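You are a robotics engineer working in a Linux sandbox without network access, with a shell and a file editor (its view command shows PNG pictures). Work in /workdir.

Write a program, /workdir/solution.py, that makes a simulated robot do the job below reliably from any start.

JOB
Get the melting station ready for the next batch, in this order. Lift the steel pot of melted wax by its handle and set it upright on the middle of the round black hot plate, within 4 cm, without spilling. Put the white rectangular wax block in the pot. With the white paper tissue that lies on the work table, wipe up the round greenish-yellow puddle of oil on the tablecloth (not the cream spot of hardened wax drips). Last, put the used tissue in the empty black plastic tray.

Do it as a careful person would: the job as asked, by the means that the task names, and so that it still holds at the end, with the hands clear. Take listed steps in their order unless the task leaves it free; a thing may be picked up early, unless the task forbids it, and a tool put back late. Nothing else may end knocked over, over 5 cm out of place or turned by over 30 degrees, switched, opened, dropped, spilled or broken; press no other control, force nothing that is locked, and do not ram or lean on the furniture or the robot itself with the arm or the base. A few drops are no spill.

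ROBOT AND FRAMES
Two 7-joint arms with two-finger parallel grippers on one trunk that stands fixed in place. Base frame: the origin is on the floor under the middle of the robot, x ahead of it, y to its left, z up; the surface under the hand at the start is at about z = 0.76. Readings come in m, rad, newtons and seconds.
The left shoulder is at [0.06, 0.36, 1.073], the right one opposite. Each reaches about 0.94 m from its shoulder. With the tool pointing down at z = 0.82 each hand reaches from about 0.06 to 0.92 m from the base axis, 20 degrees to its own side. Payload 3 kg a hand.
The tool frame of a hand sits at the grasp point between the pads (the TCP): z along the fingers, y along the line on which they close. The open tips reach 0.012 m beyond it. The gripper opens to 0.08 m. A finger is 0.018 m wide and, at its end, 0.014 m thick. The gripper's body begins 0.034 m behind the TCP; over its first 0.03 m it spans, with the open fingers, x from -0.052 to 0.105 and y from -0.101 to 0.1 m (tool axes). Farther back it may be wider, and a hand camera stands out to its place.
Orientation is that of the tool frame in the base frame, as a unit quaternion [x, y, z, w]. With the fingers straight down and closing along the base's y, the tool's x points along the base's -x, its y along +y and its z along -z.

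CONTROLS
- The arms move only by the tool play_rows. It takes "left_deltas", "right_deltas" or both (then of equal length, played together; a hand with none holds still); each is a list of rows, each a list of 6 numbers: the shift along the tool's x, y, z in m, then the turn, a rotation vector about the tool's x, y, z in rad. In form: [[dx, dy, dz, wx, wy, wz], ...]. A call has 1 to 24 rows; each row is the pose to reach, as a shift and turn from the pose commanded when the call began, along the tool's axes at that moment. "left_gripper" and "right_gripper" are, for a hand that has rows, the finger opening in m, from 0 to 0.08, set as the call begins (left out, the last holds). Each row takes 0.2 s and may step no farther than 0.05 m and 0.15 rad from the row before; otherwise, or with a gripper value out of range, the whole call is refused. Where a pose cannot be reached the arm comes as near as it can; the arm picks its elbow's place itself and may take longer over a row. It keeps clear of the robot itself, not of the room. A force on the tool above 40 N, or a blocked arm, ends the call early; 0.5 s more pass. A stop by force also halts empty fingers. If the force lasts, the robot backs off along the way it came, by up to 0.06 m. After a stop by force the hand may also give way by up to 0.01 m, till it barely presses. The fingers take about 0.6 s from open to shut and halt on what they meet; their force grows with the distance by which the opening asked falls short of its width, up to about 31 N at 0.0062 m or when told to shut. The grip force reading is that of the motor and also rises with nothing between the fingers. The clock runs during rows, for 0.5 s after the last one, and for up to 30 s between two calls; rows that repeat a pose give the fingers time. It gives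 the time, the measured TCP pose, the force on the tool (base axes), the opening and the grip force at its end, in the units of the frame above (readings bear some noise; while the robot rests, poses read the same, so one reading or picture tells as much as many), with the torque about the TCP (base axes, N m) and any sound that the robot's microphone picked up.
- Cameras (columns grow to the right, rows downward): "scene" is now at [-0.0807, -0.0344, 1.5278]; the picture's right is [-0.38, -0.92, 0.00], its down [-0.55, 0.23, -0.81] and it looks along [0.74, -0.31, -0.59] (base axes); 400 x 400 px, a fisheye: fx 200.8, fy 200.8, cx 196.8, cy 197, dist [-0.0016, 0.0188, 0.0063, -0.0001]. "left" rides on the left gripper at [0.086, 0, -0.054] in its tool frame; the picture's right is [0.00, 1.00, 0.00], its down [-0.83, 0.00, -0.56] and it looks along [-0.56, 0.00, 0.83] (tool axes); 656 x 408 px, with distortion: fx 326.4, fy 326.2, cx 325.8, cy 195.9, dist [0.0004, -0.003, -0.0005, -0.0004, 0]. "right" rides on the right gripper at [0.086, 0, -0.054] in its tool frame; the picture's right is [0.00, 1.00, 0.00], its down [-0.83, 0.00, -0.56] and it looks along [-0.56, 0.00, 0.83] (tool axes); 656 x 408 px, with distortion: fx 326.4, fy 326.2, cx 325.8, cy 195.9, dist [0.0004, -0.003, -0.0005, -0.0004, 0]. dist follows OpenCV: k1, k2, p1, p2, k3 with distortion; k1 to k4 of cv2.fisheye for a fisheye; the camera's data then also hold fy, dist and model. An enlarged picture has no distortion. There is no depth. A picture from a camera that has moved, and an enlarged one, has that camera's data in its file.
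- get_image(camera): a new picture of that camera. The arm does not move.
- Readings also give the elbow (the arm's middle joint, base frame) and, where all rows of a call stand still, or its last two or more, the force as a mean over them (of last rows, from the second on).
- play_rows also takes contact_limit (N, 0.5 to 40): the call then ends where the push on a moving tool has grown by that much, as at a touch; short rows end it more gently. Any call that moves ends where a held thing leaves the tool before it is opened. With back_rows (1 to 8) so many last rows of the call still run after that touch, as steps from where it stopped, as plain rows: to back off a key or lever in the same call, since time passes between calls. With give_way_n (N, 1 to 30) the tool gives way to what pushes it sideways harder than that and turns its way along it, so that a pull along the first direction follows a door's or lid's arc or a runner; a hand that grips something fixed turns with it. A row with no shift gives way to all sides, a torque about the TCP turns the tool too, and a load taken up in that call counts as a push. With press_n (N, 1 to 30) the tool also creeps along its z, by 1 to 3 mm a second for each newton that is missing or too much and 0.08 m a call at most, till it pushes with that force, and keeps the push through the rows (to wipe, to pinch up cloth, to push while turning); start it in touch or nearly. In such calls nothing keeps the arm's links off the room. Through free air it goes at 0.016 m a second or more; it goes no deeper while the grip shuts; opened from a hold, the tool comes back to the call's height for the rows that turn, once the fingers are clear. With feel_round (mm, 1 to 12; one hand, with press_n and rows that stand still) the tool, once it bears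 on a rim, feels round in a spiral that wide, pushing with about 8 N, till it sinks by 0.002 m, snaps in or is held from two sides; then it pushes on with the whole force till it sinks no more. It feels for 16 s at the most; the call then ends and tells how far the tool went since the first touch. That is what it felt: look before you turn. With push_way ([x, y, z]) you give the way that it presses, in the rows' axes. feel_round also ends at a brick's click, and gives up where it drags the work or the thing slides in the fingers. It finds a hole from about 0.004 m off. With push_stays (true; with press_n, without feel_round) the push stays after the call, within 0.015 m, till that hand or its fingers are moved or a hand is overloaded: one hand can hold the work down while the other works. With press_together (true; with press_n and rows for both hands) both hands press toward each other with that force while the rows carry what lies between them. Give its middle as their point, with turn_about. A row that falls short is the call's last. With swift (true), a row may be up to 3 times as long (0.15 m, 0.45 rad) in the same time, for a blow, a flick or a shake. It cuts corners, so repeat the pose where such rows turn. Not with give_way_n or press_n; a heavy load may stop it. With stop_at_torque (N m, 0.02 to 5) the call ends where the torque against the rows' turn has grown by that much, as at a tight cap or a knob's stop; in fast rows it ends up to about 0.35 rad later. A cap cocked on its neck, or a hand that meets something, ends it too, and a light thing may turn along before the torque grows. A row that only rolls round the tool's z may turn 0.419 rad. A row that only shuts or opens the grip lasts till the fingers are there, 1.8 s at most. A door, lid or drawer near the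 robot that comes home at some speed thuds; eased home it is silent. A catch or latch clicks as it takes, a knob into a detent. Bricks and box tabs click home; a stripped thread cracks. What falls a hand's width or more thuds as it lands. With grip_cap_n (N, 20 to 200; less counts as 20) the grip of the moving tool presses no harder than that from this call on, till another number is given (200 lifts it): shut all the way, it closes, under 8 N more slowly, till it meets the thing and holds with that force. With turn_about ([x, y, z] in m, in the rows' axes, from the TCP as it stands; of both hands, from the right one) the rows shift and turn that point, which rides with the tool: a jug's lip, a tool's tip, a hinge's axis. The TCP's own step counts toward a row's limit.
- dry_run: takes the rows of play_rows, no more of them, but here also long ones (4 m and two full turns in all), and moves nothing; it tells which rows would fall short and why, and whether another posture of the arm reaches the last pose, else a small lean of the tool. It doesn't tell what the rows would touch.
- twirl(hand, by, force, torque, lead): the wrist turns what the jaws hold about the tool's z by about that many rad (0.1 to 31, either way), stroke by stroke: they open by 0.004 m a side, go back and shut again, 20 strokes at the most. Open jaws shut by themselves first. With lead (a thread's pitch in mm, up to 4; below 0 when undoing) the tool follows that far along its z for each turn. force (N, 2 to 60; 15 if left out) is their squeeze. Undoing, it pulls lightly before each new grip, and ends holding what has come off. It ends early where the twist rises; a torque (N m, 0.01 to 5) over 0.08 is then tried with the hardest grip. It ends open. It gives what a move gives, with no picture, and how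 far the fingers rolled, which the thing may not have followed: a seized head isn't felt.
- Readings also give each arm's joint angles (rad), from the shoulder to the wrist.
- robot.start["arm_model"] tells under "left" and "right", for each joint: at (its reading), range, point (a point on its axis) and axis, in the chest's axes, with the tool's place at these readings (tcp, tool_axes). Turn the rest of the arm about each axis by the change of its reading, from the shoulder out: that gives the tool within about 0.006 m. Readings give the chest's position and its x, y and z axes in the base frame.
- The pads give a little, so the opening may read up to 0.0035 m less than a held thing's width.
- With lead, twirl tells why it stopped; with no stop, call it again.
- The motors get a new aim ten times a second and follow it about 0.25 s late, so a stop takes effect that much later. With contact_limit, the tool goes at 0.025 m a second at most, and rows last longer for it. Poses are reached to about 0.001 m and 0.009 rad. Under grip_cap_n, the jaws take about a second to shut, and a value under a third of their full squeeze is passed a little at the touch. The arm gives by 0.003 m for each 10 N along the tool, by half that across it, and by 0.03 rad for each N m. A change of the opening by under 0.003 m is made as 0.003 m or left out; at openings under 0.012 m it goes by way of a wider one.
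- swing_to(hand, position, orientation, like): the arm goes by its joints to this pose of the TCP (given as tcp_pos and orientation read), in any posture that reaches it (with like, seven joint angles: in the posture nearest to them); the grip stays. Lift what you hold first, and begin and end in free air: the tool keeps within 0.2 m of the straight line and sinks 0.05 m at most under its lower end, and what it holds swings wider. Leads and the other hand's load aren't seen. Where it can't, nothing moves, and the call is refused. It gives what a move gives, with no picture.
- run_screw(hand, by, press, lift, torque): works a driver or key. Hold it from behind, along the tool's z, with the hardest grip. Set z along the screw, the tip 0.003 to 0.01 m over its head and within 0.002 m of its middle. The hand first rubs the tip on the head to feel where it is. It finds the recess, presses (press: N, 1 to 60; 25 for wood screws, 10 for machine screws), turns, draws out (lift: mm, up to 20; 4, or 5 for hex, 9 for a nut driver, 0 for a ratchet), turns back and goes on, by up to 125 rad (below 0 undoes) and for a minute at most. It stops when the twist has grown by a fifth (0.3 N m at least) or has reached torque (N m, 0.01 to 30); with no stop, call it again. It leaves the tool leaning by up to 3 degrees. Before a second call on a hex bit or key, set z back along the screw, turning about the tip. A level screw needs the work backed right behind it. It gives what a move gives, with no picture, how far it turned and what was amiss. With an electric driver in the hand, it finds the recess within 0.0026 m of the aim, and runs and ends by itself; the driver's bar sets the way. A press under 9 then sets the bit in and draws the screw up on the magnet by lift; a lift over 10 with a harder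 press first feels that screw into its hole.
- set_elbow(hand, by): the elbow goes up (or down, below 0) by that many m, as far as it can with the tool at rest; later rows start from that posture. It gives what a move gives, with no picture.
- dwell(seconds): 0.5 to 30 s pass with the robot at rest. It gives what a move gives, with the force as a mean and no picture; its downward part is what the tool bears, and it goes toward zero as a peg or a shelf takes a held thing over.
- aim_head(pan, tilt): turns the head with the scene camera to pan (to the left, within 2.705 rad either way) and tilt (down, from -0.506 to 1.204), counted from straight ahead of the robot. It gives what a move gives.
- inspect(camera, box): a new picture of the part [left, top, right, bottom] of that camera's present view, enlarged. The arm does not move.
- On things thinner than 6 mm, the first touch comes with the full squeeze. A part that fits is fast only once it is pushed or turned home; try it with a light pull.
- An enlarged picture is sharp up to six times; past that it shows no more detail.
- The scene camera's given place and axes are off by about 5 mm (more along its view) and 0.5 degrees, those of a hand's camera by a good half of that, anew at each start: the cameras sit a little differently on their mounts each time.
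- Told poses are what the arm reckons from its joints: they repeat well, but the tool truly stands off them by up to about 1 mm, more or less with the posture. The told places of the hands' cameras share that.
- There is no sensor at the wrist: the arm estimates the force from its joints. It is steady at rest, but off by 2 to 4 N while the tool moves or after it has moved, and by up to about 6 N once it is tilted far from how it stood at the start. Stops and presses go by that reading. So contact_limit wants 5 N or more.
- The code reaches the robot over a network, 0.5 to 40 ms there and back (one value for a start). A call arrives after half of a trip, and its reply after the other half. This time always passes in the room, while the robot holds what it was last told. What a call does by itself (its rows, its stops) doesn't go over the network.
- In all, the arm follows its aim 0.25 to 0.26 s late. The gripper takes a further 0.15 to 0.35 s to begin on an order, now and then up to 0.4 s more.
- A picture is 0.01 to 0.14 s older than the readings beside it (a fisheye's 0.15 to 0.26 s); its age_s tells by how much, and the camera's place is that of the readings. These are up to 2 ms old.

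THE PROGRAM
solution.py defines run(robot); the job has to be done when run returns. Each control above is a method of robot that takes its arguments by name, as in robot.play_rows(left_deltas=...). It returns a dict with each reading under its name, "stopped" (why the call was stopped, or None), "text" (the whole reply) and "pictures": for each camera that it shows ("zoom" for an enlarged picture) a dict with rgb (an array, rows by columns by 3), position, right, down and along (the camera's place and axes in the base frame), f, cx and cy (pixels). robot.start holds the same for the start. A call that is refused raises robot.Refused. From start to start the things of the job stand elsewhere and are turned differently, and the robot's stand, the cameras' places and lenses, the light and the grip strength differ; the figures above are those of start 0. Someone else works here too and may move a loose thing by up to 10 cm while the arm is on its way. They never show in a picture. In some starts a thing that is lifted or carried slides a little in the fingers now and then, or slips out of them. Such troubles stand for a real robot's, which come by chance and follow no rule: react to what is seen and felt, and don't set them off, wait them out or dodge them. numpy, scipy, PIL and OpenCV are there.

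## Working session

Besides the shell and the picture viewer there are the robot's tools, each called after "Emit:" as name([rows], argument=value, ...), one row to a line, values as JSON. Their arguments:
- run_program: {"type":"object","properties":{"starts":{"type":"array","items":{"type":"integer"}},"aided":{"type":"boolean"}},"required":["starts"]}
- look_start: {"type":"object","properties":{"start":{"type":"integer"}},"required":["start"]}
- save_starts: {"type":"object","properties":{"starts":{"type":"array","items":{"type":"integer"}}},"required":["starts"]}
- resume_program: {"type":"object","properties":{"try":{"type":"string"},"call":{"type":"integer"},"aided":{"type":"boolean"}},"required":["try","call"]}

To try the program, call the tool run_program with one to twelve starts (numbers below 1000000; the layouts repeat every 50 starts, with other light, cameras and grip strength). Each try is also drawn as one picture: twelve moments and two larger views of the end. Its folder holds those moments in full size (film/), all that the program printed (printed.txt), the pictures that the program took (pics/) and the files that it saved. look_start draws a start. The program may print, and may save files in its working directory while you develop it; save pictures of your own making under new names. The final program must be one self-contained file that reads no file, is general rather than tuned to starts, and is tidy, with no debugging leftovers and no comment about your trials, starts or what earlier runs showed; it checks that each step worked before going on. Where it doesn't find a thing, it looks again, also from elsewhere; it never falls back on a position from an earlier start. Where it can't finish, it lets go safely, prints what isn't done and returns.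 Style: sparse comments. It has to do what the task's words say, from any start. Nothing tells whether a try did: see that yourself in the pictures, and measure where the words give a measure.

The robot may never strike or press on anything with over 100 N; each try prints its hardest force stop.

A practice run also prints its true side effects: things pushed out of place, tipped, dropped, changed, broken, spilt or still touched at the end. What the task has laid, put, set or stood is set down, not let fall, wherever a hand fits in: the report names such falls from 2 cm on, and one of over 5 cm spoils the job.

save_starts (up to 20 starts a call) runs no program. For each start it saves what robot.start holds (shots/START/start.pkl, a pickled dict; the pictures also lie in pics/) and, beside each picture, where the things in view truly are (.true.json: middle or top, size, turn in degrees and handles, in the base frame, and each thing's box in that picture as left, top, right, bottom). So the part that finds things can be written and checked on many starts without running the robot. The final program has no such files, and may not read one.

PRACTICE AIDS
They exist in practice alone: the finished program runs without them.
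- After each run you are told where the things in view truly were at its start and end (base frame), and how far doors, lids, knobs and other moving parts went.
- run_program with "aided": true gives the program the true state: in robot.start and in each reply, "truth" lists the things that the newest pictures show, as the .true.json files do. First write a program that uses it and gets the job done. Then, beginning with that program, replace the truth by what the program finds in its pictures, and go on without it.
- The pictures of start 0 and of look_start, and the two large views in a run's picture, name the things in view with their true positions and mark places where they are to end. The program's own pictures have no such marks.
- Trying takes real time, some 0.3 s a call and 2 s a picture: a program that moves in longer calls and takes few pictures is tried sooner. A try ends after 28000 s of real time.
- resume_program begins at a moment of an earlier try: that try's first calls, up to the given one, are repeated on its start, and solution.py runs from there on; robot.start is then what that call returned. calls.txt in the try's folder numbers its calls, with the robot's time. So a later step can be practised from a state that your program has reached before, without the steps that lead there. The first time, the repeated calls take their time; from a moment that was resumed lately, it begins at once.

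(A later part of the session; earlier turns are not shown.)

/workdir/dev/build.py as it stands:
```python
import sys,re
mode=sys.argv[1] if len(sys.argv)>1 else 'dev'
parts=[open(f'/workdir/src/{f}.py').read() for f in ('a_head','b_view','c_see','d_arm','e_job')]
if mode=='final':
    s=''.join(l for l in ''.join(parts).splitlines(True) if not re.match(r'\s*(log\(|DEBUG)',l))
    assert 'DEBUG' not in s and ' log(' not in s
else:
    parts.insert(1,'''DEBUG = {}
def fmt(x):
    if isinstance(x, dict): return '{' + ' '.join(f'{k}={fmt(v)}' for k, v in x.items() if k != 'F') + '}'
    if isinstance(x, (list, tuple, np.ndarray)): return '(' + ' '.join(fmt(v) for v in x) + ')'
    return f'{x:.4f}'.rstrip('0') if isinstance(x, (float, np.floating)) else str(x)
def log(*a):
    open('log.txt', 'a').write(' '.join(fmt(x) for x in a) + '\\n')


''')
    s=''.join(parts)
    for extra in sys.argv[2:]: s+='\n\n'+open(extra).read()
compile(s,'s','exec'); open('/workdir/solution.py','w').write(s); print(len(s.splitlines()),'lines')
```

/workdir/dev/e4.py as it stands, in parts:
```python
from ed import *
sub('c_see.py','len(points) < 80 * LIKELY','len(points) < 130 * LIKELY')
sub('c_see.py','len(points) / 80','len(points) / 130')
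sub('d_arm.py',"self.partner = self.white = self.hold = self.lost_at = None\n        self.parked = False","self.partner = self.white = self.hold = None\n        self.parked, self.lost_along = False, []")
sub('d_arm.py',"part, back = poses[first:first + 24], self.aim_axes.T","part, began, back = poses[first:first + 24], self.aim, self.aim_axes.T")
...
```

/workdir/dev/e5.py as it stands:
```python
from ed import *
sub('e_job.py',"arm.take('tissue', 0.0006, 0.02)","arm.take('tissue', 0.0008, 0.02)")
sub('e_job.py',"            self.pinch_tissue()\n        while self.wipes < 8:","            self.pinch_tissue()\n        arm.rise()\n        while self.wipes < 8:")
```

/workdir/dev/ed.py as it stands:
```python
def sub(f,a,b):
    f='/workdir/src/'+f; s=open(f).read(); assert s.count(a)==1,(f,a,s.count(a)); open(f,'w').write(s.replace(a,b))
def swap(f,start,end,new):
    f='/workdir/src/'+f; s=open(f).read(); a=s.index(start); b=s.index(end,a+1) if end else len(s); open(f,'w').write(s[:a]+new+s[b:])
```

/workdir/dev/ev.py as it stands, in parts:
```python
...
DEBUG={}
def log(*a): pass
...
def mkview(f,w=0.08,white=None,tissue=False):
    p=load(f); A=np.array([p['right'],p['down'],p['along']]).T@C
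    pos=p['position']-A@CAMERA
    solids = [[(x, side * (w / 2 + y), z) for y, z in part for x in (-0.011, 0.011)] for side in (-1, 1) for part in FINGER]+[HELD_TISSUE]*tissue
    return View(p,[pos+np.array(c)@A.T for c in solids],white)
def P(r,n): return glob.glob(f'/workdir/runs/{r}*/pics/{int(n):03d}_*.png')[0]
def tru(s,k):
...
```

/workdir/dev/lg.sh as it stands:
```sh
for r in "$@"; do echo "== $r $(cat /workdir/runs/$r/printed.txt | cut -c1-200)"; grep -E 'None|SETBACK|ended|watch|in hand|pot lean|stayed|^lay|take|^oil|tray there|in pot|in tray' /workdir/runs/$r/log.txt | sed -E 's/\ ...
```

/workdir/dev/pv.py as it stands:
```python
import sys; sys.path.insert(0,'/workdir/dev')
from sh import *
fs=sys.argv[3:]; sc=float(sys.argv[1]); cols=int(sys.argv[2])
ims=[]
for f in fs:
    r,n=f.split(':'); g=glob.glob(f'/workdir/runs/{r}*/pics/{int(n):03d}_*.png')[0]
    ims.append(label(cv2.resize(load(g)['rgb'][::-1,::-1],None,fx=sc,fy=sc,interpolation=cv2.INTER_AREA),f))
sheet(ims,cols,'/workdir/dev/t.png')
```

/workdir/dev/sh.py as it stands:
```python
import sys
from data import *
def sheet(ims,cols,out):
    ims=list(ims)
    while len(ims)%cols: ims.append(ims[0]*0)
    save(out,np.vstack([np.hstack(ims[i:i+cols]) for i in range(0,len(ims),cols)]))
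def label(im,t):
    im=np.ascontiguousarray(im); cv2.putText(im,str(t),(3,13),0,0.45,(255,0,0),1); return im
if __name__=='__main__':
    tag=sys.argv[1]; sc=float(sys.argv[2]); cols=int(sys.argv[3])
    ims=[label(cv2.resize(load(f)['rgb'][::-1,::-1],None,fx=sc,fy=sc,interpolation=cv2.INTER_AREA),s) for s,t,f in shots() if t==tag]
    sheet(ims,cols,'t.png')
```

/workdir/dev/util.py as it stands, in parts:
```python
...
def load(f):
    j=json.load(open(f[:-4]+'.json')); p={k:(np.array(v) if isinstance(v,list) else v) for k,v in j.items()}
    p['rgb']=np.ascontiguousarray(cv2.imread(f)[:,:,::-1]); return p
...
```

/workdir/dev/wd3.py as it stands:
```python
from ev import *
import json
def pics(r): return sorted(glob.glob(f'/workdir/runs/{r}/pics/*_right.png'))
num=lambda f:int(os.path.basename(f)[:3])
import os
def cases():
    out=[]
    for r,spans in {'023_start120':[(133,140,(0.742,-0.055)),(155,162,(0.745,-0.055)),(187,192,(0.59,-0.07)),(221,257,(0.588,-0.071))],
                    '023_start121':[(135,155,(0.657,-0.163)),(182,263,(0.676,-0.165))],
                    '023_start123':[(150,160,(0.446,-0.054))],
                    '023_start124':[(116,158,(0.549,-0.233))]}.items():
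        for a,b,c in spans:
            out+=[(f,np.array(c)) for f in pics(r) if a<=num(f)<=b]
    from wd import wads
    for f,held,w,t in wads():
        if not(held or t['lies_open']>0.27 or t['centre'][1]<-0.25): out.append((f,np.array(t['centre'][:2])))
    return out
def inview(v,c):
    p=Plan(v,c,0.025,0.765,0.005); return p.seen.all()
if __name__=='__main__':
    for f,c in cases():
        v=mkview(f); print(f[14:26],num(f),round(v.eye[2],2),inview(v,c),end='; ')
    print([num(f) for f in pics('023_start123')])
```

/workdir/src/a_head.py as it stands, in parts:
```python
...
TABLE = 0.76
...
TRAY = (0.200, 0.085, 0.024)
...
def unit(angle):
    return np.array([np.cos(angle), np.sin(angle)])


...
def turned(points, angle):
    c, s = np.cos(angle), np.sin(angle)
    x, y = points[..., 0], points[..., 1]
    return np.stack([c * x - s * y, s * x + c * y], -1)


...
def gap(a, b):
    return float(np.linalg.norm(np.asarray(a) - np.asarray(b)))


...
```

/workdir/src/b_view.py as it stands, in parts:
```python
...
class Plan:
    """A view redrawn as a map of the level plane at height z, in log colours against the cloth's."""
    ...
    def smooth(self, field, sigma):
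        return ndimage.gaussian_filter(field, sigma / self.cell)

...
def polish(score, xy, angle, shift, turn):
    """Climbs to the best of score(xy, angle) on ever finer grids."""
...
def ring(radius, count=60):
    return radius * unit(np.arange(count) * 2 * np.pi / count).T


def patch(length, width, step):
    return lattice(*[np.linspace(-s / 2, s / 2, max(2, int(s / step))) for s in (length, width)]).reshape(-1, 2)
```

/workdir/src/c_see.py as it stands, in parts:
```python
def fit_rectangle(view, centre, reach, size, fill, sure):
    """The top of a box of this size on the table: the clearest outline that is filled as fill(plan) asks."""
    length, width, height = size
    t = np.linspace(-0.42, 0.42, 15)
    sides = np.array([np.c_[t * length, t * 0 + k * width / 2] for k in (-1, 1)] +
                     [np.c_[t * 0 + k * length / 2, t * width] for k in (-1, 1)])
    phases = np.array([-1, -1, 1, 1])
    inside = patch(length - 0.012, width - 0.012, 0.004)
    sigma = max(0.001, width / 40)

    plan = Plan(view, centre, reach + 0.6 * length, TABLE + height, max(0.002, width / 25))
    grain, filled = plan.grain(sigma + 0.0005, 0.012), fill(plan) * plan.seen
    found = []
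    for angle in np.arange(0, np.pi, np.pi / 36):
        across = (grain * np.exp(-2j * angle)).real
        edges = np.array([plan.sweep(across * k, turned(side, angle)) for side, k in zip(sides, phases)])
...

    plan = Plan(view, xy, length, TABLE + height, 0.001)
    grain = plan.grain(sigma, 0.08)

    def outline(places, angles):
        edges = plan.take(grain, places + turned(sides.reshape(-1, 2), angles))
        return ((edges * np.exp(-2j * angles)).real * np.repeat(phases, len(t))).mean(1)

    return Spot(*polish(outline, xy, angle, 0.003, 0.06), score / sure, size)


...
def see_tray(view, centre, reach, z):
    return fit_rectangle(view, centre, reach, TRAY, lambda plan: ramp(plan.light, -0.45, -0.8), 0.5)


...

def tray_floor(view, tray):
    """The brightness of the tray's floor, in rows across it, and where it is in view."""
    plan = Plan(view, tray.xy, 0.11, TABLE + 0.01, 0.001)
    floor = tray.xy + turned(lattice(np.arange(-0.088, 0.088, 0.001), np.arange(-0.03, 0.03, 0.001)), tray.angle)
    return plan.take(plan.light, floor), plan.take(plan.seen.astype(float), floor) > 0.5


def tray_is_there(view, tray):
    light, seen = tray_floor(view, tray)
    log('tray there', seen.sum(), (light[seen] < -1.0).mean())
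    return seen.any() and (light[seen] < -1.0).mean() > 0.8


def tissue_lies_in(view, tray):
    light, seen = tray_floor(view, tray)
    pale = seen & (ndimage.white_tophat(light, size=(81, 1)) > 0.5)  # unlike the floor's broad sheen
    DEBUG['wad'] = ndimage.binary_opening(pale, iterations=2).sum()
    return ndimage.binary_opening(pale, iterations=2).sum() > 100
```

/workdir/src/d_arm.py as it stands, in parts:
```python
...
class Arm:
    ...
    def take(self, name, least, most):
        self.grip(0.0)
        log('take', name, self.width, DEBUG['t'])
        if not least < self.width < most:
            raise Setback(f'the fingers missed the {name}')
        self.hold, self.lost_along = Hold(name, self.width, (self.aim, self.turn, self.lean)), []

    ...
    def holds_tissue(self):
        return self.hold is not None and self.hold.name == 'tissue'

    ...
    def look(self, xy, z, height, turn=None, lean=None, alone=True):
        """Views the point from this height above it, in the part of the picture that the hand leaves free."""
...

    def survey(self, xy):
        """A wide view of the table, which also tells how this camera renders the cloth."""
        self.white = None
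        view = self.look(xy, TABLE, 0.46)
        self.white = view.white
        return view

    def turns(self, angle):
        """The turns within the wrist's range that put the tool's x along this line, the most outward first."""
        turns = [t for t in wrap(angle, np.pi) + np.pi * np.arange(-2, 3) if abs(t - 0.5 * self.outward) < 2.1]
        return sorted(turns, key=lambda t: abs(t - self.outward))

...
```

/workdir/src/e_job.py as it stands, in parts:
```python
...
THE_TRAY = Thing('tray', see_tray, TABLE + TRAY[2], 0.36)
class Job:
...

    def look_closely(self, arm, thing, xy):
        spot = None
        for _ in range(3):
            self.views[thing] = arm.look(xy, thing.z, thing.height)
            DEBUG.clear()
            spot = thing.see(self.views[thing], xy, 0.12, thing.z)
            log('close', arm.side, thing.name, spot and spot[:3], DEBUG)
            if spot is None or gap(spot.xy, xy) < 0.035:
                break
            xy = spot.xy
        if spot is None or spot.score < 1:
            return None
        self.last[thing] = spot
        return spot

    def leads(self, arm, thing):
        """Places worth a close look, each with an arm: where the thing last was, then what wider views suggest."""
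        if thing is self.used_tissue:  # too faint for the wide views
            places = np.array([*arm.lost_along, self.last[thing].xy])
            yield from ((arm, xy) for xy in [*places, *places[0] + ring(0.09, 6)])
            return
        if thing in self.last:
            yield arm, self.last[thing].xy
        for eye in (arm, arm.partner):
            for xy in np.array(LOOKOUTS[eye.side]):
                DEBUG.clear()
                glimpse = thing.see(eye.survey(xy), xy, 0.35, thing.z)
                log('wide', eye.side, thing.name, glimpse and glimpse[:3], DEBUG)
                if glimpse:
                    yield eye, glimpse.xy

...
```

Emit:
run_program(starts=[125,126,127,128,129])

```text
start 125: the program ran to its end; ended at 285 s after 161 calls; force stops 0; side effects: none; picture: runs/025_start125/film.png
truly, at the start (base frame, m): melting pot middle [0.532, 0.186, 0.792], turned -84.0 degrees; hot plate top [0.88, 0.26, 0.832], turned -90.0 degrees; wax block middle [0.417, -0.128, 0.769], turned -177.0 degrees; paper tissue middle [0.731, -0.064, 0.767], its own corners [[0.735, -0.014, 0.766], [0.731, -0.014, 0.766], [0.731, -0.014, 0.767], [0.735, -0.015, 0.767]], 29% lying open; black plastic tray middle [0.526, -0.381, 0.772], turned -85.0 degrees; power strip switch middle [0.669, 0.412, 0.79], turned to 12.0 degrees (shut -12.0, open 12.0); hot plate plug middle [0.75, 0.413, 0.79], turned -90.0 degrees; hot plate cord middle [0.688, 0.357, 0.749]; power strip middle [0.713, 0.413, 0.774], turned -90.0 degrees; empty tealight tin middle [0.825, 0.456, 0.868], turned -93.0 degrees; empty tealight tin middle [0.813, 0.452, 0.847], turned -74.0 degrees; empty tealight tin middle [0.851, 0.445, 0.872], turned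 -80.0 degrees; empty tealight tin middle [0.803, 0.472, 0.84], turned -91.0 degrees; empty tealight tin middle [0.8, 0.496, 0.855], turned -90.0 degrees; empty tealight tin middle [0.799, 0.528, 0.87], turned -107.0 degrees; plastic beaker middle [0.818, 0.095, 0.816], turned -132.0 degrees
truly, at the end (base frame, m): melting pot middle [0.833, 0.251, 0.864], turned -78.0 degrees; hot plate top [0.88, 0.26, 0.832], turned -90.0 degrees; wax block middle [0.873, 0.26, 0.845], turned 174.0 degrees; paper tissue middle [0.524, -0.385, 0.767], its own corners [[0.53, -0.382, 0.765], [0.525, -0.385, 0.765], [0.527, -0.389, 0.767], [0.498, -0.401, 0.775]], 7% lying open; black plastic tray middle [0.526, -0.381, 0.772], turned -85.0 degrees; power strip switch middle [0.669, 0.412, 0.79], turned to 12.0 degrees (shut -12.0, open 12.0); power strip middle [0.713, 0.413, 0.774], turned -90.0 degrees; hot plate cord middle [0.688, 0.357, 0.749]; hot plate plug middle [0.75, 0.413, 0.79], turned -90.0 degrees; empty tealight tin middle [0.825, 0.456, 0.868], turned -93.0 degrees; empty tealight tin middle [0.813, 0.452, 0.847], turned -74.0 degrees; empty tealight tin middle [0.803, 0.472, 0.84], turned -91.0 degrees; empty tealight tin middle [0.8, 0.496, 0.855], turned -90.0 degrees; empty tealight tin middle [0.799, 0.528, 0.87], turned -107.0 degrees; empty tealight tin middle [0.851, 0.445, 0.872], turned -80.0 degrees
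truly, parts that move: power strip switch turns from -12 (shut) to 12 (open) degrees: 12 at the start, 12 to 12 on the way, 12 at the end; heat dial turns from 0 (shut) to 180 (open) degrees: 0 at the start, 0 to 0 on the way, 0 at the end

start 126: the program ran to its end; ended at 275 s after 160 calls; force stops 0; side effects: none; picture: runs/025_start126/film.png
truly, at the start (base frame, m): melting pot middle [0.553, 0.142, 0.792], turned -92.0 degrees; hot plate top [0.88, 0.21, 0.832], turned -90.0 degrees; wax block middle [0.459, -0.077, 0.769], turned 23.0 degrees; paper tissue middle [0.731, -0.114, 0.767], its own corners [[0.735, -0.064, 0.766], [0.731, -0.064, 0.766], [0.731, -0.064, 0.767], [0.735, -0.065, 0.767]], 29% lying open; black plastic tray middle [0.566, -0.24, 0.772], turned 11.0 degrees; power strip switch middle [0.669, 0.362, 0.79], turned to 12.0 degrees (shut -12.0, open 12.0); fringed coaster middle [0.768, -0.334, 0.762], turned -90.0 degrees; hot plate cord middle [0.688, 0.307, 0.749]; power strip middle [0.713, 0.363, 0.774], turned -90.0 degrees; hot plate plug middle [0.75, 0.363, 0.79], turned -90.0 degrees; wicked tealight tin middle [0.817, -0.181, 0.77], turned 4.0 degrees; glass votive candle middle [0.889, -0.33, 0.786], turned -84.0 degrees; glass votive candle middle [0.881, -0.382, 0.786], turned -48.0 degrees; wicked tealight tin middle [0.856, -0.181, 0.77], turned 17.0 degrees; glass votive candle middle [0.874, -0.435, 0.786], turned -56.0 degrees; wicked tealight tin middle [0.848, -0.143, 0.771], turned -157.0 degrees
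truly, at the end (base frame, m): melting pot middle [0.834, 0.199, 0.864], turned -79.0 degrees; hot plate top [0.88, 0.21, 0.832], turned -90.0 degrees; wax block middle [0.873, 0.208, 0.845], turned 172.0 degrees; paper tissue middle [0.564, -0.234, 0.767], its own corners [[0.576, -0.26, 0.764], [0.574, -0.244, 0.764], [0.572, -0.226, 0.764], [0.584, -0.217, 0.764]], 11% lying open; black plastic tray middle [0.566, -0.24, 0.772], turned 11.0 degrees; power strip switch middle [0.669, 0.362, 0.79], turned to 12.0 degrees (shut -12.0, open 12.0); power strip middle [0.713, 0.363, 0.774], turned -90.0 degrees; hot plate plug middle [0.75, 0.363, 0.79], turned -90.0 degrees; hot plate cord middle [0.688, 0.307, 0.749]; empty tealight tin middle [0.799, 0.478, 0.87], turned -107.0 degrees; empty tealight tin middle [0.825, 0.406, 0.868], turned -93.0 degrees; empty tealight tin middle [0.8, 0.446, 0.855], turned -90.0 degrees; empty tealight tin middle [0.813, 0.402, 0.847], turned -74.0 degrees; empty tealight tin middle [0.803, 0.422, 0.84], turned -91.0 degrees; empty tealight tin middle [0.851, 0.395, 0.872], turned -80.0 degrees; empty tealight tin middle [0.805, 0.468, 0.84], turned -80.0 degrees
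truly, parts that move: power strip switch turns from -12 (shut) to 12 (open) degrees: 12 at the start, 12 to 12 on the way, 12 at the end; heat dial turns from 0 (shut) to 180 (open) degrees: 0 at the start, 0 to 0 on the way, 0 at the end

start 127: the program ran to its end; ended at 159 s after 108 calls; force stops 1, the hardest at 40 N; side effects: wax block was dropped, not set down; wax block was let fall 18 cm into its place; picture: runs/025_start127/film.png
truly, at the start (base frame, m): melting pot middle [0.587, 0.162, 0.792], turned -90.0 degrees; hot plate top [0.88, 0.26, 0.832], turned -90.0 degrees; wax block middle [0.647, -0.044, 0.769], turned 108.0 degrees; paper tissue middle [0.731, -0.064, 0.767], its own corners [[0.735, -0.014, 0.766], [0.731, -0.014, 0.766], [0.731, -0.014, 0.767], [0.735, -0.015, 0.767]], 29% lying open; black plastic tray middle [0.604, -0.276, 0.772], turned -179.0 degrees; power strip switch middle [0.669, 0.412, 0.79], turned to 12.0 degrees (shut -12.0, open 12.0); hot plate cord middle [0.688, 0.357, 0.749]; power strip middle [0.713, 0.413, 0.774], turned -90.0 degrees; hot plate plug middle [0.75, 0.413, 0.79], turned -90.0 degrees; empty tealight tin middle [0.851, 0.445, 0.872], turned -80.0 degrees; plastic beaker middle [0.818, 0.095, 0.816], turned -132.0 degrees; empty tealight tin middle [0.799, 0.528, 0.87], turned -107.0 degrees; heat dial middle [0.836, 0.199, 0.782], turned to 0.0 degrees (shut 0.0, open 180.0); fringed coaster middle [0.768, -0.284, 0.762], turned -90.0 degrees; hot plate middle [0.88, 0.26, 0.796], turned -90.0 degrees; empty tealight tin middle [0.879, 0.465, 0.878], turned -76.0 degrees
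truly, at the end (base frame, m): melting pot middle [0.832, 0.253, 0.864], turned -83.0 degrees; wax block middle [0.722, 0.154, 0.769], turned 41.0 degrees; paper tissue middle [0.731, -0.064, 0.767], its own corners [[0.735, -0.014, 0.766], [0.731, -0.014, 0.766], [0.731, -0.014, 0.767], [0.735, -0.015, 0.767]], 29% lying open; black plastic tray middle [0.604, -0.276, 0.772], turned -179.0 degrees; power strip middle [0.713, 0.413, 0.774], turned -90.0 degrees; hot plate cord middle [0.688, 0.357, 0.749]
truly, parts that move: power strip switch turns from -12 (shut) to 12 (open) degrees: 12 at the start, 12 to 12 on the way, 12 at the end; heat dial turns from 0 (shut) to 180 (open) degrees: 0 at the start, 0 to 0 on the way, 0 at the end
Stopped: something is in the way of the wax block. Not done: putting the wax block in the pot, wiping up the oil, putting the tissue in the tray.

start 128: the program ran to its end; ended at 258 s after 147 calls; force stops 0; side effects: none; picture: runs/025_start128/film.png
truly, at the start (base frame, m): melting pot middle [0.48, 0.04, 0.792], turned -90.0 degrees; hot plate top [0.78, 0.16, 0.832], turned -90.0 degrees; wax block middle [0.333, -0.206, 0.769], turned -45.0 degrees; paper tissue middle [0.631, -0.163, 0.767], its own corners [[0.635, -0.114, 0.766], [0.631, -0.114, 0.766], [0.631, -0.114, 0.767], [0.635, -0.114, 0.767]], 29% lying open; black plastic tray middle [0.438, -0.413, 0.772], turned 152.0 degrees; empty tealight tin middle [0.751, 0.345, 0.872], turned -80.0 degrees; empty tealight tin middle [0.725, 0.356, 0.868], turned -93.0 degrees; empty tealight tin middle [0.779, 0.365, 0.878], turned -76.0 degrees; empty tealight tin middle [0.713, 0.352, 0.847], turned -74.0 degrees; empty tealight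 tin middle [0.759, 0.37, 0.858], turned -88.0 degrees; empty tealight tin middle [0.703, 0.372, 0.84], turned -91.0 degrees; empty tealight tin middle [0.792, 0.372, 0.871], turned -85.0 degrees; empty tealight tin middle [0.7, 0.396, 0.855], turned -90.0 degrees; empty tealight tin middle [0.736, 0.402, 0.86], turned 172.0 degrees; hot plate plug middle [0.65, 0.313, 0.79], turned -90.0 degrees; empty tealight tin middle [0.699, 0.428, 0.87], turned -107.0 degrees
truly, at the end (base frame, m): melting pot middle [0.734, 0.153, 0.864], turned -80.0 degrees; hot plate top [0.78, 0.16, 0.832], turned -90.0 degrees; wax block middle [0.786, 0.158, 0.845], turned 176.0 degrees; paper tissue middle [0.441, -0.407, 0.766], its own corners [[0.467, -0.404, 0.764], [0.452, -0.415, 0.764], [0.438, -0.407, 0.765], [0.437, -0.404, 0.765]], 5% lying open; black plastic tray middle [0.438, -0.413, 0.772], turned 152.0 degrees; empty tealight tin middle [0.699, 0.428, 0.87], turned -107.0 degrees; power strip switch middle [0.569, 0.313, 0.79], turned to 12.0 degrees (shut -12.0, open 12.0); empty tealight tin middle [0.725, 0.356, 0.868], turned -93.0 degrees; empty tealight tin middle [0.7, 0.396, 0.855], turned -90.0 degrees; empty tealight tin middle [0.713, 0.352, 0.847], turned -74.0 degrees; empty tealight tin middle [0.703, 0.372, 0.84], turned -91.0 degrees; empty tealight tin middle [0.751, 0.345, 0.872], turned -80.0 degrees; hot plate plug middle [0.65, 0.313, 0.79], turned -90.0 degrees; empty tealight tin middle [0.718, 0.433, 0.857], turned -103.0 degrees; empty tealight tin middle [0.736, 0.402, 0.86], turned 172.0 degrees; empty tealight tin middle [0.705, 0.418, 0.84], turned -80.0 degrees
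truly, parts that move: heat dial turns from 0 (shut) to 180 (open) degrees: 0 at the start, 0 to 0 on the way, 0 at the end; power strip switch turns from -12 (shut) to 12 (open) degrees: 12 at the start, 12 to 12 on the way, 12 at the end

start 129: the program ran to its end; ended at 344 s after 198 calls; force stops 0; side effects: none; picture: runs/025_start129/film.png
truly, at the start (base frame, m): melting pot middle [0.53, 0.09, 0.792], turned -90.0 degrees; hot plate top [0.83, 0.21, 0.832], turned -90.0 degrees; wax block middle [0.401, -0.114, 0.769], turned 91.0 degrees; paper tissue middle [0.681, -0.114, 0.767], its own corners [[0.685, -0.064, 0.766], [0.681, -0.064, 0.766], [0.681, -0.064, 0.767], [0.685, -0.065, 0.767]], 29% lying open; black plastic tray middle [0.624, -0.464, 0.772], turned 2.0 degrees; fringed coaster middle [0.718, -0.334, 0.762], turned -90.0 degrees; wicked tealight tin middle [0.767, -0.181, 0.77], turned 4.0 degrees; power strip switch middle [0.619, 0.362, 0.79], turned to 12.0 degrees (shut -12.0, open 12.0); hot plate plug middle [0.7, 0.363, 0.79], turned -90.0 degrees; plastic beaker middle [0.768, 0.045, 0.816], turned -132.0 degrees; empty tealight tin middle [0.775, 0.406, 0.868], turned -93.0 degrees; empty tealight tin middle [0.801, 0.395, 0.872], turned -80.0 degrees; empty tealight tin middle [0.763, 0.402, 0.847], turned -74.0 degrees; hot plate cord middle [0.638, 0.307, 0.749]; power strip middle [0.663, 0.363, 0.774], turned -90.0 degrees; heat dial middle [0.786, 0.149, 0.782], turned to 0.0 degrees (shut 0.0, open 180.0)
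truly, at the end (base frame, m): melting pot middle [0.783, 0.202, 0.864], turned -78.0 degrees; paper tissue middle [0.619, -0.45, 0.767], its own corners [[0.632, -0.45, 0.764], [0.624, -0.458, 0.764], [0.619, -0.457, 0.764], [0.614, -0.444, 0.764]], 4% lying open; black plastic tray middle [0.624, -0.464, 0.772], turned 2.0 degrees; power strip middle [0.663, 0.363, 0.774], turned -90.0 degrees; hot plate cord middle [0.638, 0.307, 0.749]; small colander basket middle [0.806, 0.441, 0.84], turned -90.0 degrees
truly, parts that move: power strip switch turns from -12 (shut) to 12 (open) degrees: 12 at the start, 12 to 12 on the way, 12 at the end; heat dial turns from 0 (shut) to 180 (open) degrees: 0 at the start, 0 to 0 on the way, 0 at the end
Stopped: the tissue was not found. Not done: putting the tissue in the tray.
```

```bash
cd /workdir; bash dev/lg.sh $(cd runs; ls -d 025*)
```

```text
== 025_start125 
SETBACK-PLAN 0 /workdir/runs/025_start125;pot lean 0.62;watch s=0.7859;in hand 0.0701 (0.1044 -0.0008) ;take pot 0.0323 31.3;SETBACK-INJECT pot (0.4758 0.1795 0.8784);SETBACK the pot slipped out;pot lean 0.62;watch s=0.813;in hand 0.0698 (0.1051 -0.0004) ;take pot 0.0323 66.;in hand 0.0323 (0.1055 -0.0002) ;stayed 0.9461;wide left wax block None ;take wax block 0.0352 109.7;lay 0.08;block in pot True pale=1760;oil 2185 u0;end 153.8 the force on the tool changed by as mu;take tissue 0.0026 156.8;SETBACK-INJECT tissue (0.5598 -0.037 0.7751);SETBACK the tissue slipped out;end 207.1 the force on the tool changed by as mu;take tissue 0.0022 213.9;oil 192 u0;oil 0 u0;tray there 4602 0.9924;tissue in tray True wad=798;
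== 025_start126 
SETBACK-PLAN 1 /workdir/runs/025_start126;pot lean 0.62;watch s=0.9885;in hand 0.0698 (0.1032 -0.0035) ;take pot 0.0317 28.5;in hand 0.0317 (0.1036 -0.0001) ;stayed 0.9367;wide left wax block None ;take wax block 0.0353 78.;lay 0.12;SETBACK-INJECT wax block (0.6201 0.0378 0.9539);SETBACK the wax block slipped out;block in pot False pale=0;close left wax block None ;take wax block 0.0353 118.;lay 0.12;block in pot True pale=1830;oil 2181 u0;end 164.9 the force on the tool changed by as mu;take tissue 0.0022 168.4;SETBACK-INJECT tissue (0.6629 -0.1205 0.9496);SETBACK the tissue slipped out;end 194.3 the force on the tool changed by as mu;take tissue 0.0032 201.2;oil 1820 u0;oil 91 u0;oil 0 u0;tray there 4758 0.9685;tissue in tray True wad=1074;
== 025_start127 Stopped: something is in the way of the wax block. Not done: putting the wax block in the pot, wiping up the oil, putting the tissue in the tray.
SETBACK-PLAN 2 /workdir/runs/025_start127;pot lean 0.62;watch s=0.7837;in hand 0.0699 (0.1071 -0.) ;take pot 0.0319 29.5;in hand 0.0319 (0.1068 0.0003) ;stayed 0.934;take wax block 0.0354 68.2;lay 0.06;SETBACK-INJECT wax block (0.7607 0.1124 0.9536);SETBACK the wax block slipped out;block in pot False pale=0;close left wax block None ;end 99.9 the force on the tool changed by as muc;SETBACK something is in the way of the wax block;block in pot False pale=0;end 112.4 the force on the tool changed by as mu;SETBACK something is in the way of the wax block;block in pot False pale=0;end 125.3 the force on the tool passed its limit;SETBACK something is in the way of the wax block;block in pot False pale=0;end 138.6 the force on the tool changed by as mu;SETBACK something is in the way of the wax block;block in pot False pale=0;end 152.4 the force on the tool changed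 by as mu;SETBACK something is in the way of the wax block;
== 025_start128 
SETBACK-PLAN 3 /workdir/runs/025_start128;pot lean 0.62;watch s=0.8149;in hand 0.07 (0.104 -0.0038) ;take pot 0.0327 28.4;SETBACK-INJECT pot (0.4244 0.0424 0.8782);SETBACK the pot slipped out;pot lean 0.62;watch s=0.8199;in hand 0.0696 (0.105 -0.0028) ;take pot 0.0323 59.8;in hand 0.0323 (0.1055 -0.0026) ;stayed 0.9484;wide left wax block None ;take wax block 0.0353 104.3;lay 0.;block in pot True pale=1758;oil 2373 u0;end 152.1 the force on the tool changed by as mu;take tissue 0.0023 158.9;SETBACK-INJECT tissue (0.398 -0.1222 1.0295);SETBACK the tissue slipped out;end 205.9 the force on the tool changed by as mu;take tissue 0.0023 212.8;oil 0 u0;tray there 4190 1.;tissue in tray True wad=427;
== 025_start129 Stopped: the tissue was not found. Not done: putting the tissue in the tray.
SETBACK-PLAN 4 /workdir/runs/025_start129;pot lean 0.62;watch s=0.9846;in hand 0.07 (0.1049 -0.0003) ;take pot 0.0322 28.5;in hand 0.0322 (0.1047 -0.0002) ;stayed 0.939;wide left wax block None ;take wax block 0.0353 70.2;lay 0.;block in pot True pale=1790;oil 2163 u0;end 113.5 the force on the tool changed by as mu;take tissue 0.002 116.8;oil 1383 u0;SETBACK-INJECT tissue (0.4589 -0.0793 0.7749);SETBACK the tissue slipped out;end 174.3 the force on the tool changed by as mu;take tissue 0.002 181.2;oil 0 u0;SETBACK-INJECT tissue (0.5636 -0.3316 0.9726);SETBACK the tissue slipped out;tissue in tray False wad=0;end 240.5 the force on the tool changed by as mu;take tissue 0.0032 247.3;tray there 4728 0.7891;close right tray None ;wide right tray None ;wide right tray None ;wide right tray None ;wide right tray None ;wide right tray None ;wide right tray None ;wide left tray None ;wide left tray None ;end 300.2 out of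 reach (left hand out of reach, ;tissue in tray False wad=28;SETBACK the tissue is not in the tray;tissue in tray False wad=28;close right tissue None ;close right tissue None ;close right tissue None ;close right tissue None ;end 339.2 out of reach (right hand out of reach,;close right tissue None ;end 340.5 out of reach (right hand out of reach,;close right tissue None ;end 341.8 out of reach (right hand out of reach,;close right tissue None ;
```

```bash
cd /workdir; sed -n '/take tissue 0.0032/,$p' runs/025_start129/log.txt | cut -c1-150 | head -24; grep 'tray' runs/025_start129/log.txt | head -8 | cut -c1-120; ls runs/025_start129/pics/*.png | xargs -n1 basename | tail -26 | tr '\n' ' '
```

```text
take tissue 0.0032 247.3
hover tray ((0.625 -0.4657) 0.0405 1.7264) {w0.085=1.7264}
tray there 4728 0.7891
close right tray None {w0.085=0.6616}
wide right tray None {t=261.7 w0.085=0.6708}
wide right tray None {t=264.9 w0.085=0.1612}
wide right tray None {t=269.1 w0.085=0.394}
wide right tray None {t=272.8 w0.085=0.4336}
wide right tray None {t=277.4 w0.085=0.5114}
wide right tray None {t=282.9 w0.085=0.5467}
wide left tray None {t=290.8 w0.085=0.5229}
wide left tray None {t=294.6 w0.085=0.4903}
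wide left tray ((0.6225 -0.4649) 0.027 1.5292) {t=297.4 w0.085=1.5292}
  ended left 300.2 (0.5682 -0.2967 1.1033) (0.5698 -0.4649 1.0572) out of reach (left hand out of reach, approached as far as the arm can: row 3 (row 
close left tray ((0.622 -0.4649) 0.03 1.2785) {w0.085=1.2785}
hover tray ((0.6248 -0.4657) 0.0375 1.7314) {w0.085=1.7314}
tray (0.6205 -0.4542 0.7817)
close right tray ((0.6254 -0.4622) 0.0345 1.7082) {w0.085=1.7082}
tissue in tray False {w0.085=1.7082 wad=28}
SETBACK the tissue is not in the tray
close right tray ((0.6256 -0.4616) 0.0345 1.7027) {w0.085=1.7027}
tissue in tray False {w0.085=1.7027 wad=28}
close right tissue None {w0.043=0.6287}
  elbow right (0.179 -0.494 1.3462)
wide right tray ((0.6261 -0.4604) 0.0345 1.5921) {t=95.5 w0.085=1.5921}
close right tray ((0.6257 -0.4619) 0.0345 1.7231) {w0.085=1.7231}
close right tray ((0.6255 -0.4618) 0.0345 1.7205) {w0.085=1.7205}
close right tray ((0.6256 -0.4615) 0.0345 1.7233) {w0.085=1.7233}
tissue in tray False {w0.085=1.7233 wad=0}
hover tray ((0.625 -0.4657) 0.0405 1.7264) {w0.085=1.7264}
tray there 4728 0.7891
close right tray None {w0.085=0.6616}
158_right.png 161_right.png 165_right.png 176_right.png 179_right.png 182_right.png 184_right.png 186_right.png 189_right.png 191_right.png 193_right.png 195_right.png 199_left.png 201_left.png 203_left.png 205_left.png 209_right.png 216_right.png 218_right.png 220_right.png 223_right.png 225_right.png 227_right.png 230_right.png 232_right.png 234_right.png 
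```

```bash
cd /workdir/dev; python pv.py 0.6 3 025_start129:176 025_start129:179 025_start129:182 025_start129:184 025_start129:216 025_start129:165
```

```text
(no output)
```

View /workdir/dev/t.png

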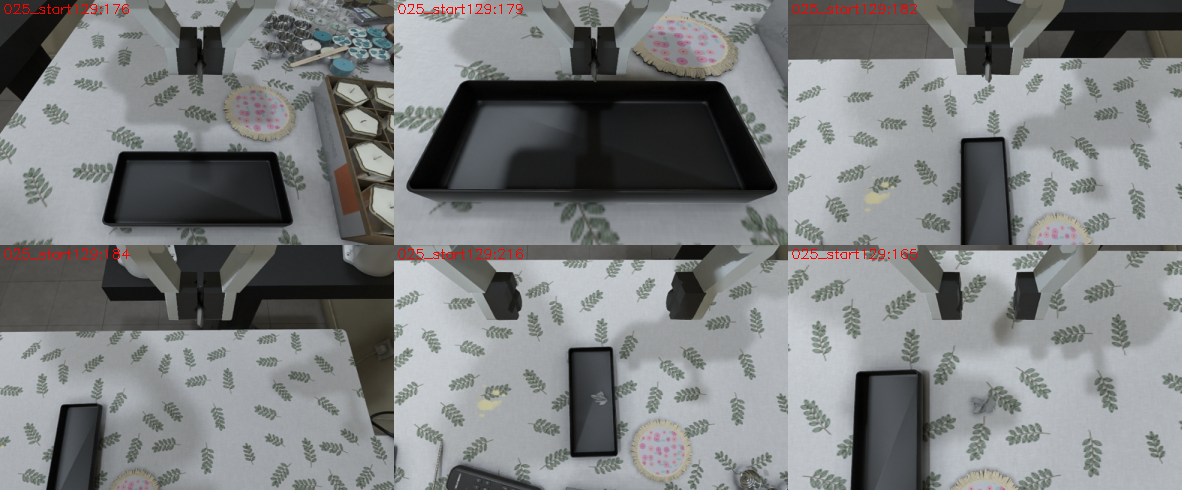

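```bash
cd /workdir/dev; cat > tr2.py <<'EOF'
from wd3 import *
pos=[];neg=[];low=[]
for r in sorted(glob.glob('/workdir/runs/0[12][1-9]_*')):
    k=int(r.split('runs/')[1][:3])
    if k<13: continue
    r=os.path.basename(r); s=int(r.split('start')[1]); c,a,_=tru(s,'tray'); white=None; tray=None; placed=False
    for f in pics(r)[1:]:
        p=load(f); e=p['position']
        if e[2]>1.2 and p['along'][2]<-0.9 and white is None: white=mkview(f).white
        if gap(e[:2],c)>0.2: continue
        if 1.1<e[2]<1.2:
            v=mkview(f,0.08,white); t=see_tray(v,c,0.05,0)
            if t and t.score>1:
                tray=t; light,seen=tray_floor(v,t); out=[]
                for th in (0.5,0.3,0.22):
                    out.append(int(ndimage.binary_opening(seen&(ndimage.white_tophat(light,size=(81,1))>th),iterations=2).sum()))
                out.append(int(ndimage.binary_opening(seen&(ndimage.white_tophat(light,size=(61,1))>0.3),iterations=1).sum()))
                (pos if placed else neg).append((out,r[:3]+'/%d/%d'%(s,num(f))))
        elif 0.87<e[2]<0.9 and tray is not None and gap(e[:2],c)<0.11 and k>=21:
            v=mkview(f,0.003,white,True); light,seen=tray_floor(v,tray); placed=True
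            row=[round(float((light[seen]<th).mean()),2) for th in (-1.0,-0.8,-0.7)]
            light,seen=tray_floor(v,tray._replace(xy=tray.xy+0.1*unit(tray.angle)))
            low.append((r[:3]+'/%d'%s,row,[round(float((light[seen]<th).mean()),2) for th in (-1.0,-0.8,-0.7)]))
print('pos',sorted(pos)[:9],len(pos)); print('neg',len(neg),sorted(neg,key=lambda n:-n[0][2])[:14]); print(low)
EOF
python tr2.py
```

```text
pos [([0, 0, 0, 0], '023/123/181'), ([28, 180, 451, 255], '025/129/218'), ([28, 270, 555, 281], '025/129/216'), ([259, 298, 324, 304], '023/123/190'), ([274, 568, 620, 587], '023/121/307'), ([308, 435, 473, 427], '021/107/136'), ([384, 487, 680, 486], '021/111/129'), ([421, 606, 644, 612], '025/128/175'), ([476, 595, 652, 607], '021/104/169')] 18
neg 62 [([3023, 3413, 3573, 2482], '018/74/193'), ([3029, 3401, 3554, 2630], '018/74/199'), ([134, 1257, 1816, 501], '018/71/193'), ([607, 1350, 1624, 1367], '018/71/202'), ([959, 1255, 1425, 817], '016/71/284'), ([334, 1126, 1231, 1138], '018/62/183'), ([0, 247, 1192, 46], '025/126/137'), ([0, 55, 621, 29], '025/126/112'), ([0, 175, 401, 99], '018/74/184'), ([0, 219, 341, 49], '018/74/95'), ([0, 208, 320, 71], '023/124/75'), ([0, 172, 284, 31], '023/124/126'), ([0, 104, 225, 58], '019/109/104'), ([0, 87, 207, 69], '025/129/156')]
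[('021/104', [1.0, 1.0, 1.0], [0.7, 0.71, 0.71]), ('021/107', [0.89, 0.95, 1.0], [0.83, 0.84, 0.84]), ('021/111', [1.0, 1.0, 1.0], [0.65, 0.66, 0.67]), ('022/102', [1.0, 1.0, 1.0], [0.72, 0.72, 0.73]), ('022/105', [0.99, 1.0, 1.0], [0.67, 0.69, 0.7]), ('022/106', [1.0, 1.0, 1.0], [0.71, 0.72, 0.74]), ('022/108', [1.0, 1.0, 1.0], [0.7, 0.7, 0.7]), ('023/121', [1.0, 1.0, 1.0], [0.73, 0.74, 0.74]), ('023/123', [0.9, 0.96, 1.0], [0.67, 0.73, 0.78]), ('024/120', [0.94, 1.0, 1.0], [0.63, 0.7, 0.71]), ('024/121', [1.0, 1.0, 1.0], [0.74, 0.74, 0.74]), ('024/122', [0.85, 1.0, 1.0], [0.53, 0.68, 0.68]), ('025/125', [0.98, 1.0, 1.0], [0.74, 0.75, 0.75]), ('025/126', [0.95, 1.0, 1.0], [0.69, 0.69, 0.69]), ('025/128', [1.0, 1.0, 1.0], [0.77, 0.77, 0.77]), ('025/129', [1.0, 1.0, 1.0], [nan, nan, nan]), ('025/129', [0.79, 0.82, 0.86], [0.69, 0.69, 0.69])]/workdir/dev/tr2.py:23: RuntimeWarning: Mean of empty slice.
  low.append((r[:3]+'/%d'%s,row,[round(float((light[seen]<th).mean()),2) for th in (-1.0,-0.8,-0.7)]))
numpy/_core/_methods.py:144: RuntimeWarning: invalid value encountered in scalar divide
  ret = ret.dtype.type(ret / rcount)
```

```bash
cd /workdir/dev; cat > tr3.py <<'EOF'
from wd3 import *
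ims=[]
for r,n in [('025_start126',137),('018_start74',95),('023_start124',75),('019_start109',104),('025_start129',218),('023_start123',190),('023_start121',307)]:
    s=int(r.split('start')[1]); c,a,_=tru(s,'tray'); v=mkview(P(r,n)); t=see_tray(v,c,0.12,0); light,seen=tray_floor(v,t)
    g=lambda x:np.repeat(np.clip(x*255,0,255).astype(np.uint8)[...,None],3,2)
    ims.append(cv2.resize(np.hstack([g((light+2.5)/2.2),g(ndimage.white_tophat(light,size=(81,1))*1.5)]),None,fx=1.5,fy=1.5))
sheet(ims,7,'t.png')
EOF
python tr3.py
```

```text
(no output)
```

View /workdir/dev/t.png

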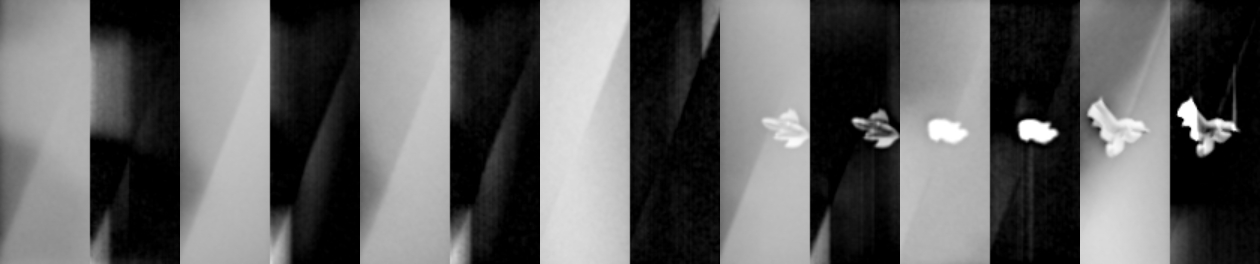

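```bash
cd /workdir/dev; cat > e6.py <<'EOF'
from ed import *
sub('c_see.py','''def fit_rectangle(''','''def outline(length, width):
    """Points along the two long and the two short sides of a rectangle."""
    t = np.linspace(-0.42, 0.42, 15)
    return np.array([np.c_[t * length, t * 0 + k * width / 2] for k in (-1, 1)] +
                    [np.c_[t * 0 + k * length / 2, t * width] for k in (-1, 1)])


def fit_rectangle(''')
swap('c_see.py',"    t = np.linspace(-0.42, 0.42, 15)\n    sides = ","    inside = patch","    sides, phases = outline(length, width), np.array([-1, -1, 1, 1])\n")
sub('c_see.py',"def outline(places, angles):","def clarity(places, angles):")
sub('c_see.py',"np.repeat(phases, len(t))","np.repeat(phases, sides.shape[1])")
sub('c_see.py',"polish(outline, xy","polish(clarity, xy")
swap('c_see.py','def tray_floor(',None,'''def tray_is_there(view, tray):
    """Whether the sides of the tray that are in view are still darker inside than outside."""
    plan = Plan(view, tray.xy, 0.14, TABLE + TRAY[2], 0.002)
    inner, outer = (tray.xy + turned(outline(TRAY[0] + more, TRAY[1] + more), tray.angle) for more in (-0.016, 0.036))
    steps, seen = plan.take(plan.light, outer) - plan.take(plan.light, inner), plan.take(plan.seen * 1.0, outer) > 0.5
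    steps = [np.median(step[ok]) for step, ok in zip(steps, seen) if ok.sum() > 3]
    log('tray there', steps)
    return min(steps, default=0) > 0.45


def tissue_lies_in(view, tray):
    """Whether the tray's floor shows crisp edges; its sheen is smooth."""
    plan = Plan(view, tray.xy, 0.1, TABLE + 0.008, 0.001)
    slope = plan.take(plan.slope(plan.light, 0.0008), tray.xy + turned(patch(0.16, 0.056, 0.001), tray.angle))
    DEBUG['wad'] = (abs((slope * np.exp(-1j * tray.angle)).real) > 0.07).sum()
    return (abs((slope * np.exp(-1j * tray.angle)).real) > 0.07).sum() > 50


''')
EOF
python e6.py; cat > tr2.py <<'EOF'
from wd3 import *
import ev
L=[]; ev.log=lambda *a:L.append(a)
pos=[];neg=[];low=[]
for r in sorted(glob.glob('/workdir/runs/0[12][1-9]_*')):
    k=int(r.split('runs/')[1][:3])
    if k<13: continue
    r=os.path.basename(r); s=int(r.split('start')[1]); c,a,_=tru(s,'tray'); white=None; tray=None; placed=False
    for f in pics(r)[1:]:
        p=load(f); e=p['position']
        if e[2]>1.2 and p['along'][2]<-0.9 and white is None: white=mkview(f).white
        if gap(e[:2],c)>0.2: continue
        if 1.1<e[2]<1.2:
            v=mkview(f,0.08,white); t=see_tray(v,c,0.05,0)
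            if t and t.score>1:
                tray=t; tissue_lies_in(v,t)
                (pos if placed else neg).append((int(DEBUG['wad']),r[:3]+'/%d/%d'%(s,num(f))))
        elif 0.87<e[2]<0.9 and tray is not None and gap(e[:2],c)<0.11 and k>=21:
            v=mkview(f,0.003,white,True); placed=True; row=[]
            for d in ([0,0],[0.1,0],[-0.04,0],[0,0.025],[0,-0.025]):
                tray_is_there(v,tray._replace(xy=tray.xy+turned(np.array(d),tray.angle))); row.append(round(float(min(L[-1][1],default=0)),1))
                if d==[0,0]: n=len(L[-1][1])
            low.append(r[:3]+'/%d n%d '%(s,n)+' '.join(map(str,row)))
print('pos',sorted(pos)[:9],len(pos)); print('neg',len(neg),sorted(neg)[::-1][:12]); print(low)
EOF
python tr2.py
```

```text
pos [(0, '023/123/181'), (178, '021/111/129'), (209, '025/129/216'), (213, '025/129/218'), (229, '023/123/190'), (239, '021/107/136'), (348, '025/128/175'), (367, '025/125/193'), (404, '022/106/146')] 18
neg 62 [(641, '018/74/199'), (634, '018/74/193'), (610, '018/71/202'), (506, '018/62/183'), (234, '016/71/284'), (0, '025/129/78'), (0, '025/129/156'), (0, '025/129/121'), (0, '025/128/140'), (0, '025/128/105'), (0, '025/126/137'), (0, '025/126/112')]
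['021/104 n3 1.5 -0.1 0.4 -0.0 2.2', '021/107 n3 0.5 -0.0 -0.1 -0.1 0.5', '021/111 n3 0.6 -0.0 -0.1 -0.0 0.6', '022/102 n3 1.5 0.0 0.4 1.6 -0.1', '022/105 n3 1.4 0.0 -0.2 0.1 2.0', '022/106 n3 1.6 0.1 0.5 -0.0 2.0', '022/108 n3 0.8 -0.1 -0.3 -0.0 0.8', '023/121 n3 1.5 -0.0 0.6 0.0 2.1', '023/123 n3 0.9 -0.0 0.7 -0.0 2.6', '024/120 n3 1.1 0.0 1.0 -0.2 2.4', '024/121 n3 1.5 -0.0 0.0 0.2 2.1', '024/122 n3 1.4 0.3 -0.9 1.7 0.0', '025/125 n3 1.1 0.1 -0.1 0.0 2.3', '025/126 n3 1.6 -0.0 -0.6 -0.1 2.0', '025/128 n3 1.4 0.0 -0.3 2.7 -0.1', '025/129 n2 0.6 -0.1 -0.2 0.7 -0.2', '025/129 n3 1.5 -0.1 -0.3 -0.1 2.4']
```

```bash
cd /workdir/dev; cat > e7.py <<'EOF'
from ed import *
sub('c_see.py','default=0) > 0.45','default=0) > 0.4')
sub('d_arm.py','''    def survey(self, xy):''','''    def survey(self, xy, turn=None):''')
sub('d_arm.py','self.look(xy, TABLE, 0.46)','self.look(xy, TABLE, 0.46, turn)')
sub('e_job.py','''    def look_closely(self''','''    def turn_to_look(self, arm):
        """Past a held tissue, the camera takes in the whole tray only from the tray's long side."""
        return arm.turns(self.last[THE_TRAY].angle + np.pi / 2)[0] if arm.holds_tissue() else None

    def look_closely(self''')
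sub('e_job.py','arm.look(xy, thing.z, thing.height)','arm.look(xy, thing.z, thing.height, self.turn_to_look(arm))')
sub('e_job.py','''            yield arm, self.last[thing].xy
''','''            yield arm, self.last[thing].xy
        if arm.holds_tissue():
            yield from ((arm, xy) for xy in self.last[thing].xy + ring(0.08, 4) @ [[0.8, 0.6], [-0.6, 0.8]])
''')
sub('e_job.py','''            yield from ((arm, xy) for xy in self.last[thing].xy + ring(0.08, 4) @ [[0.8, 0.6], [-0.6, 0.8]])
''','''            yield from ((arm, self.last[thing].xy + k * unit(self.turn_to_look(arm))) for k in (0.08, -0.08))
''')
sub('e_job.py','eye.survey(xy)','eye.survey(xy, self.turn_to_look(eye))')
EOF
python e7.py; cd ..; python dev/build.py dev; sed -n '/def leads/,/def find/p' src/e_job.py
```

```text
975 lines
    def leads(self, arm, thing):
        """Places worth a close look, each with an arm: where the thing last was, then what wider views suggest."""
        if thing is self.used_tissue:  # too faint for the wide views
            places = np.array([*arm.lost_along, self.last[thing].xy])
            yield from ((arm, xy) for xy in [*places, *places[0] + ring(0.09, 6)])
            return
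        if thing in self.last:
            yield arm, self.last[thing].xy
        if arm.holds_tissue():
            yield from ((arm, self.last[thing].xy + k * unit(self.turn_to_look(arm))) for k in (0.08, -0.08))
        for eye in (arm, arm.partner):
            for xy in np.array(LOOKOUTS[eye.side]):
                DEBUG.clear()
                glimpse = thing.see(eye.survey(xy, self.turn_to_look(eye)), xy, 0.35, thing.z)
                log('wide', eye.side, thing.name, glimpse and glimpse[:3], DEBUG)
                if glimpse:
                    yield eye, glimpse.xy

    def find(self, arm, thing):
```

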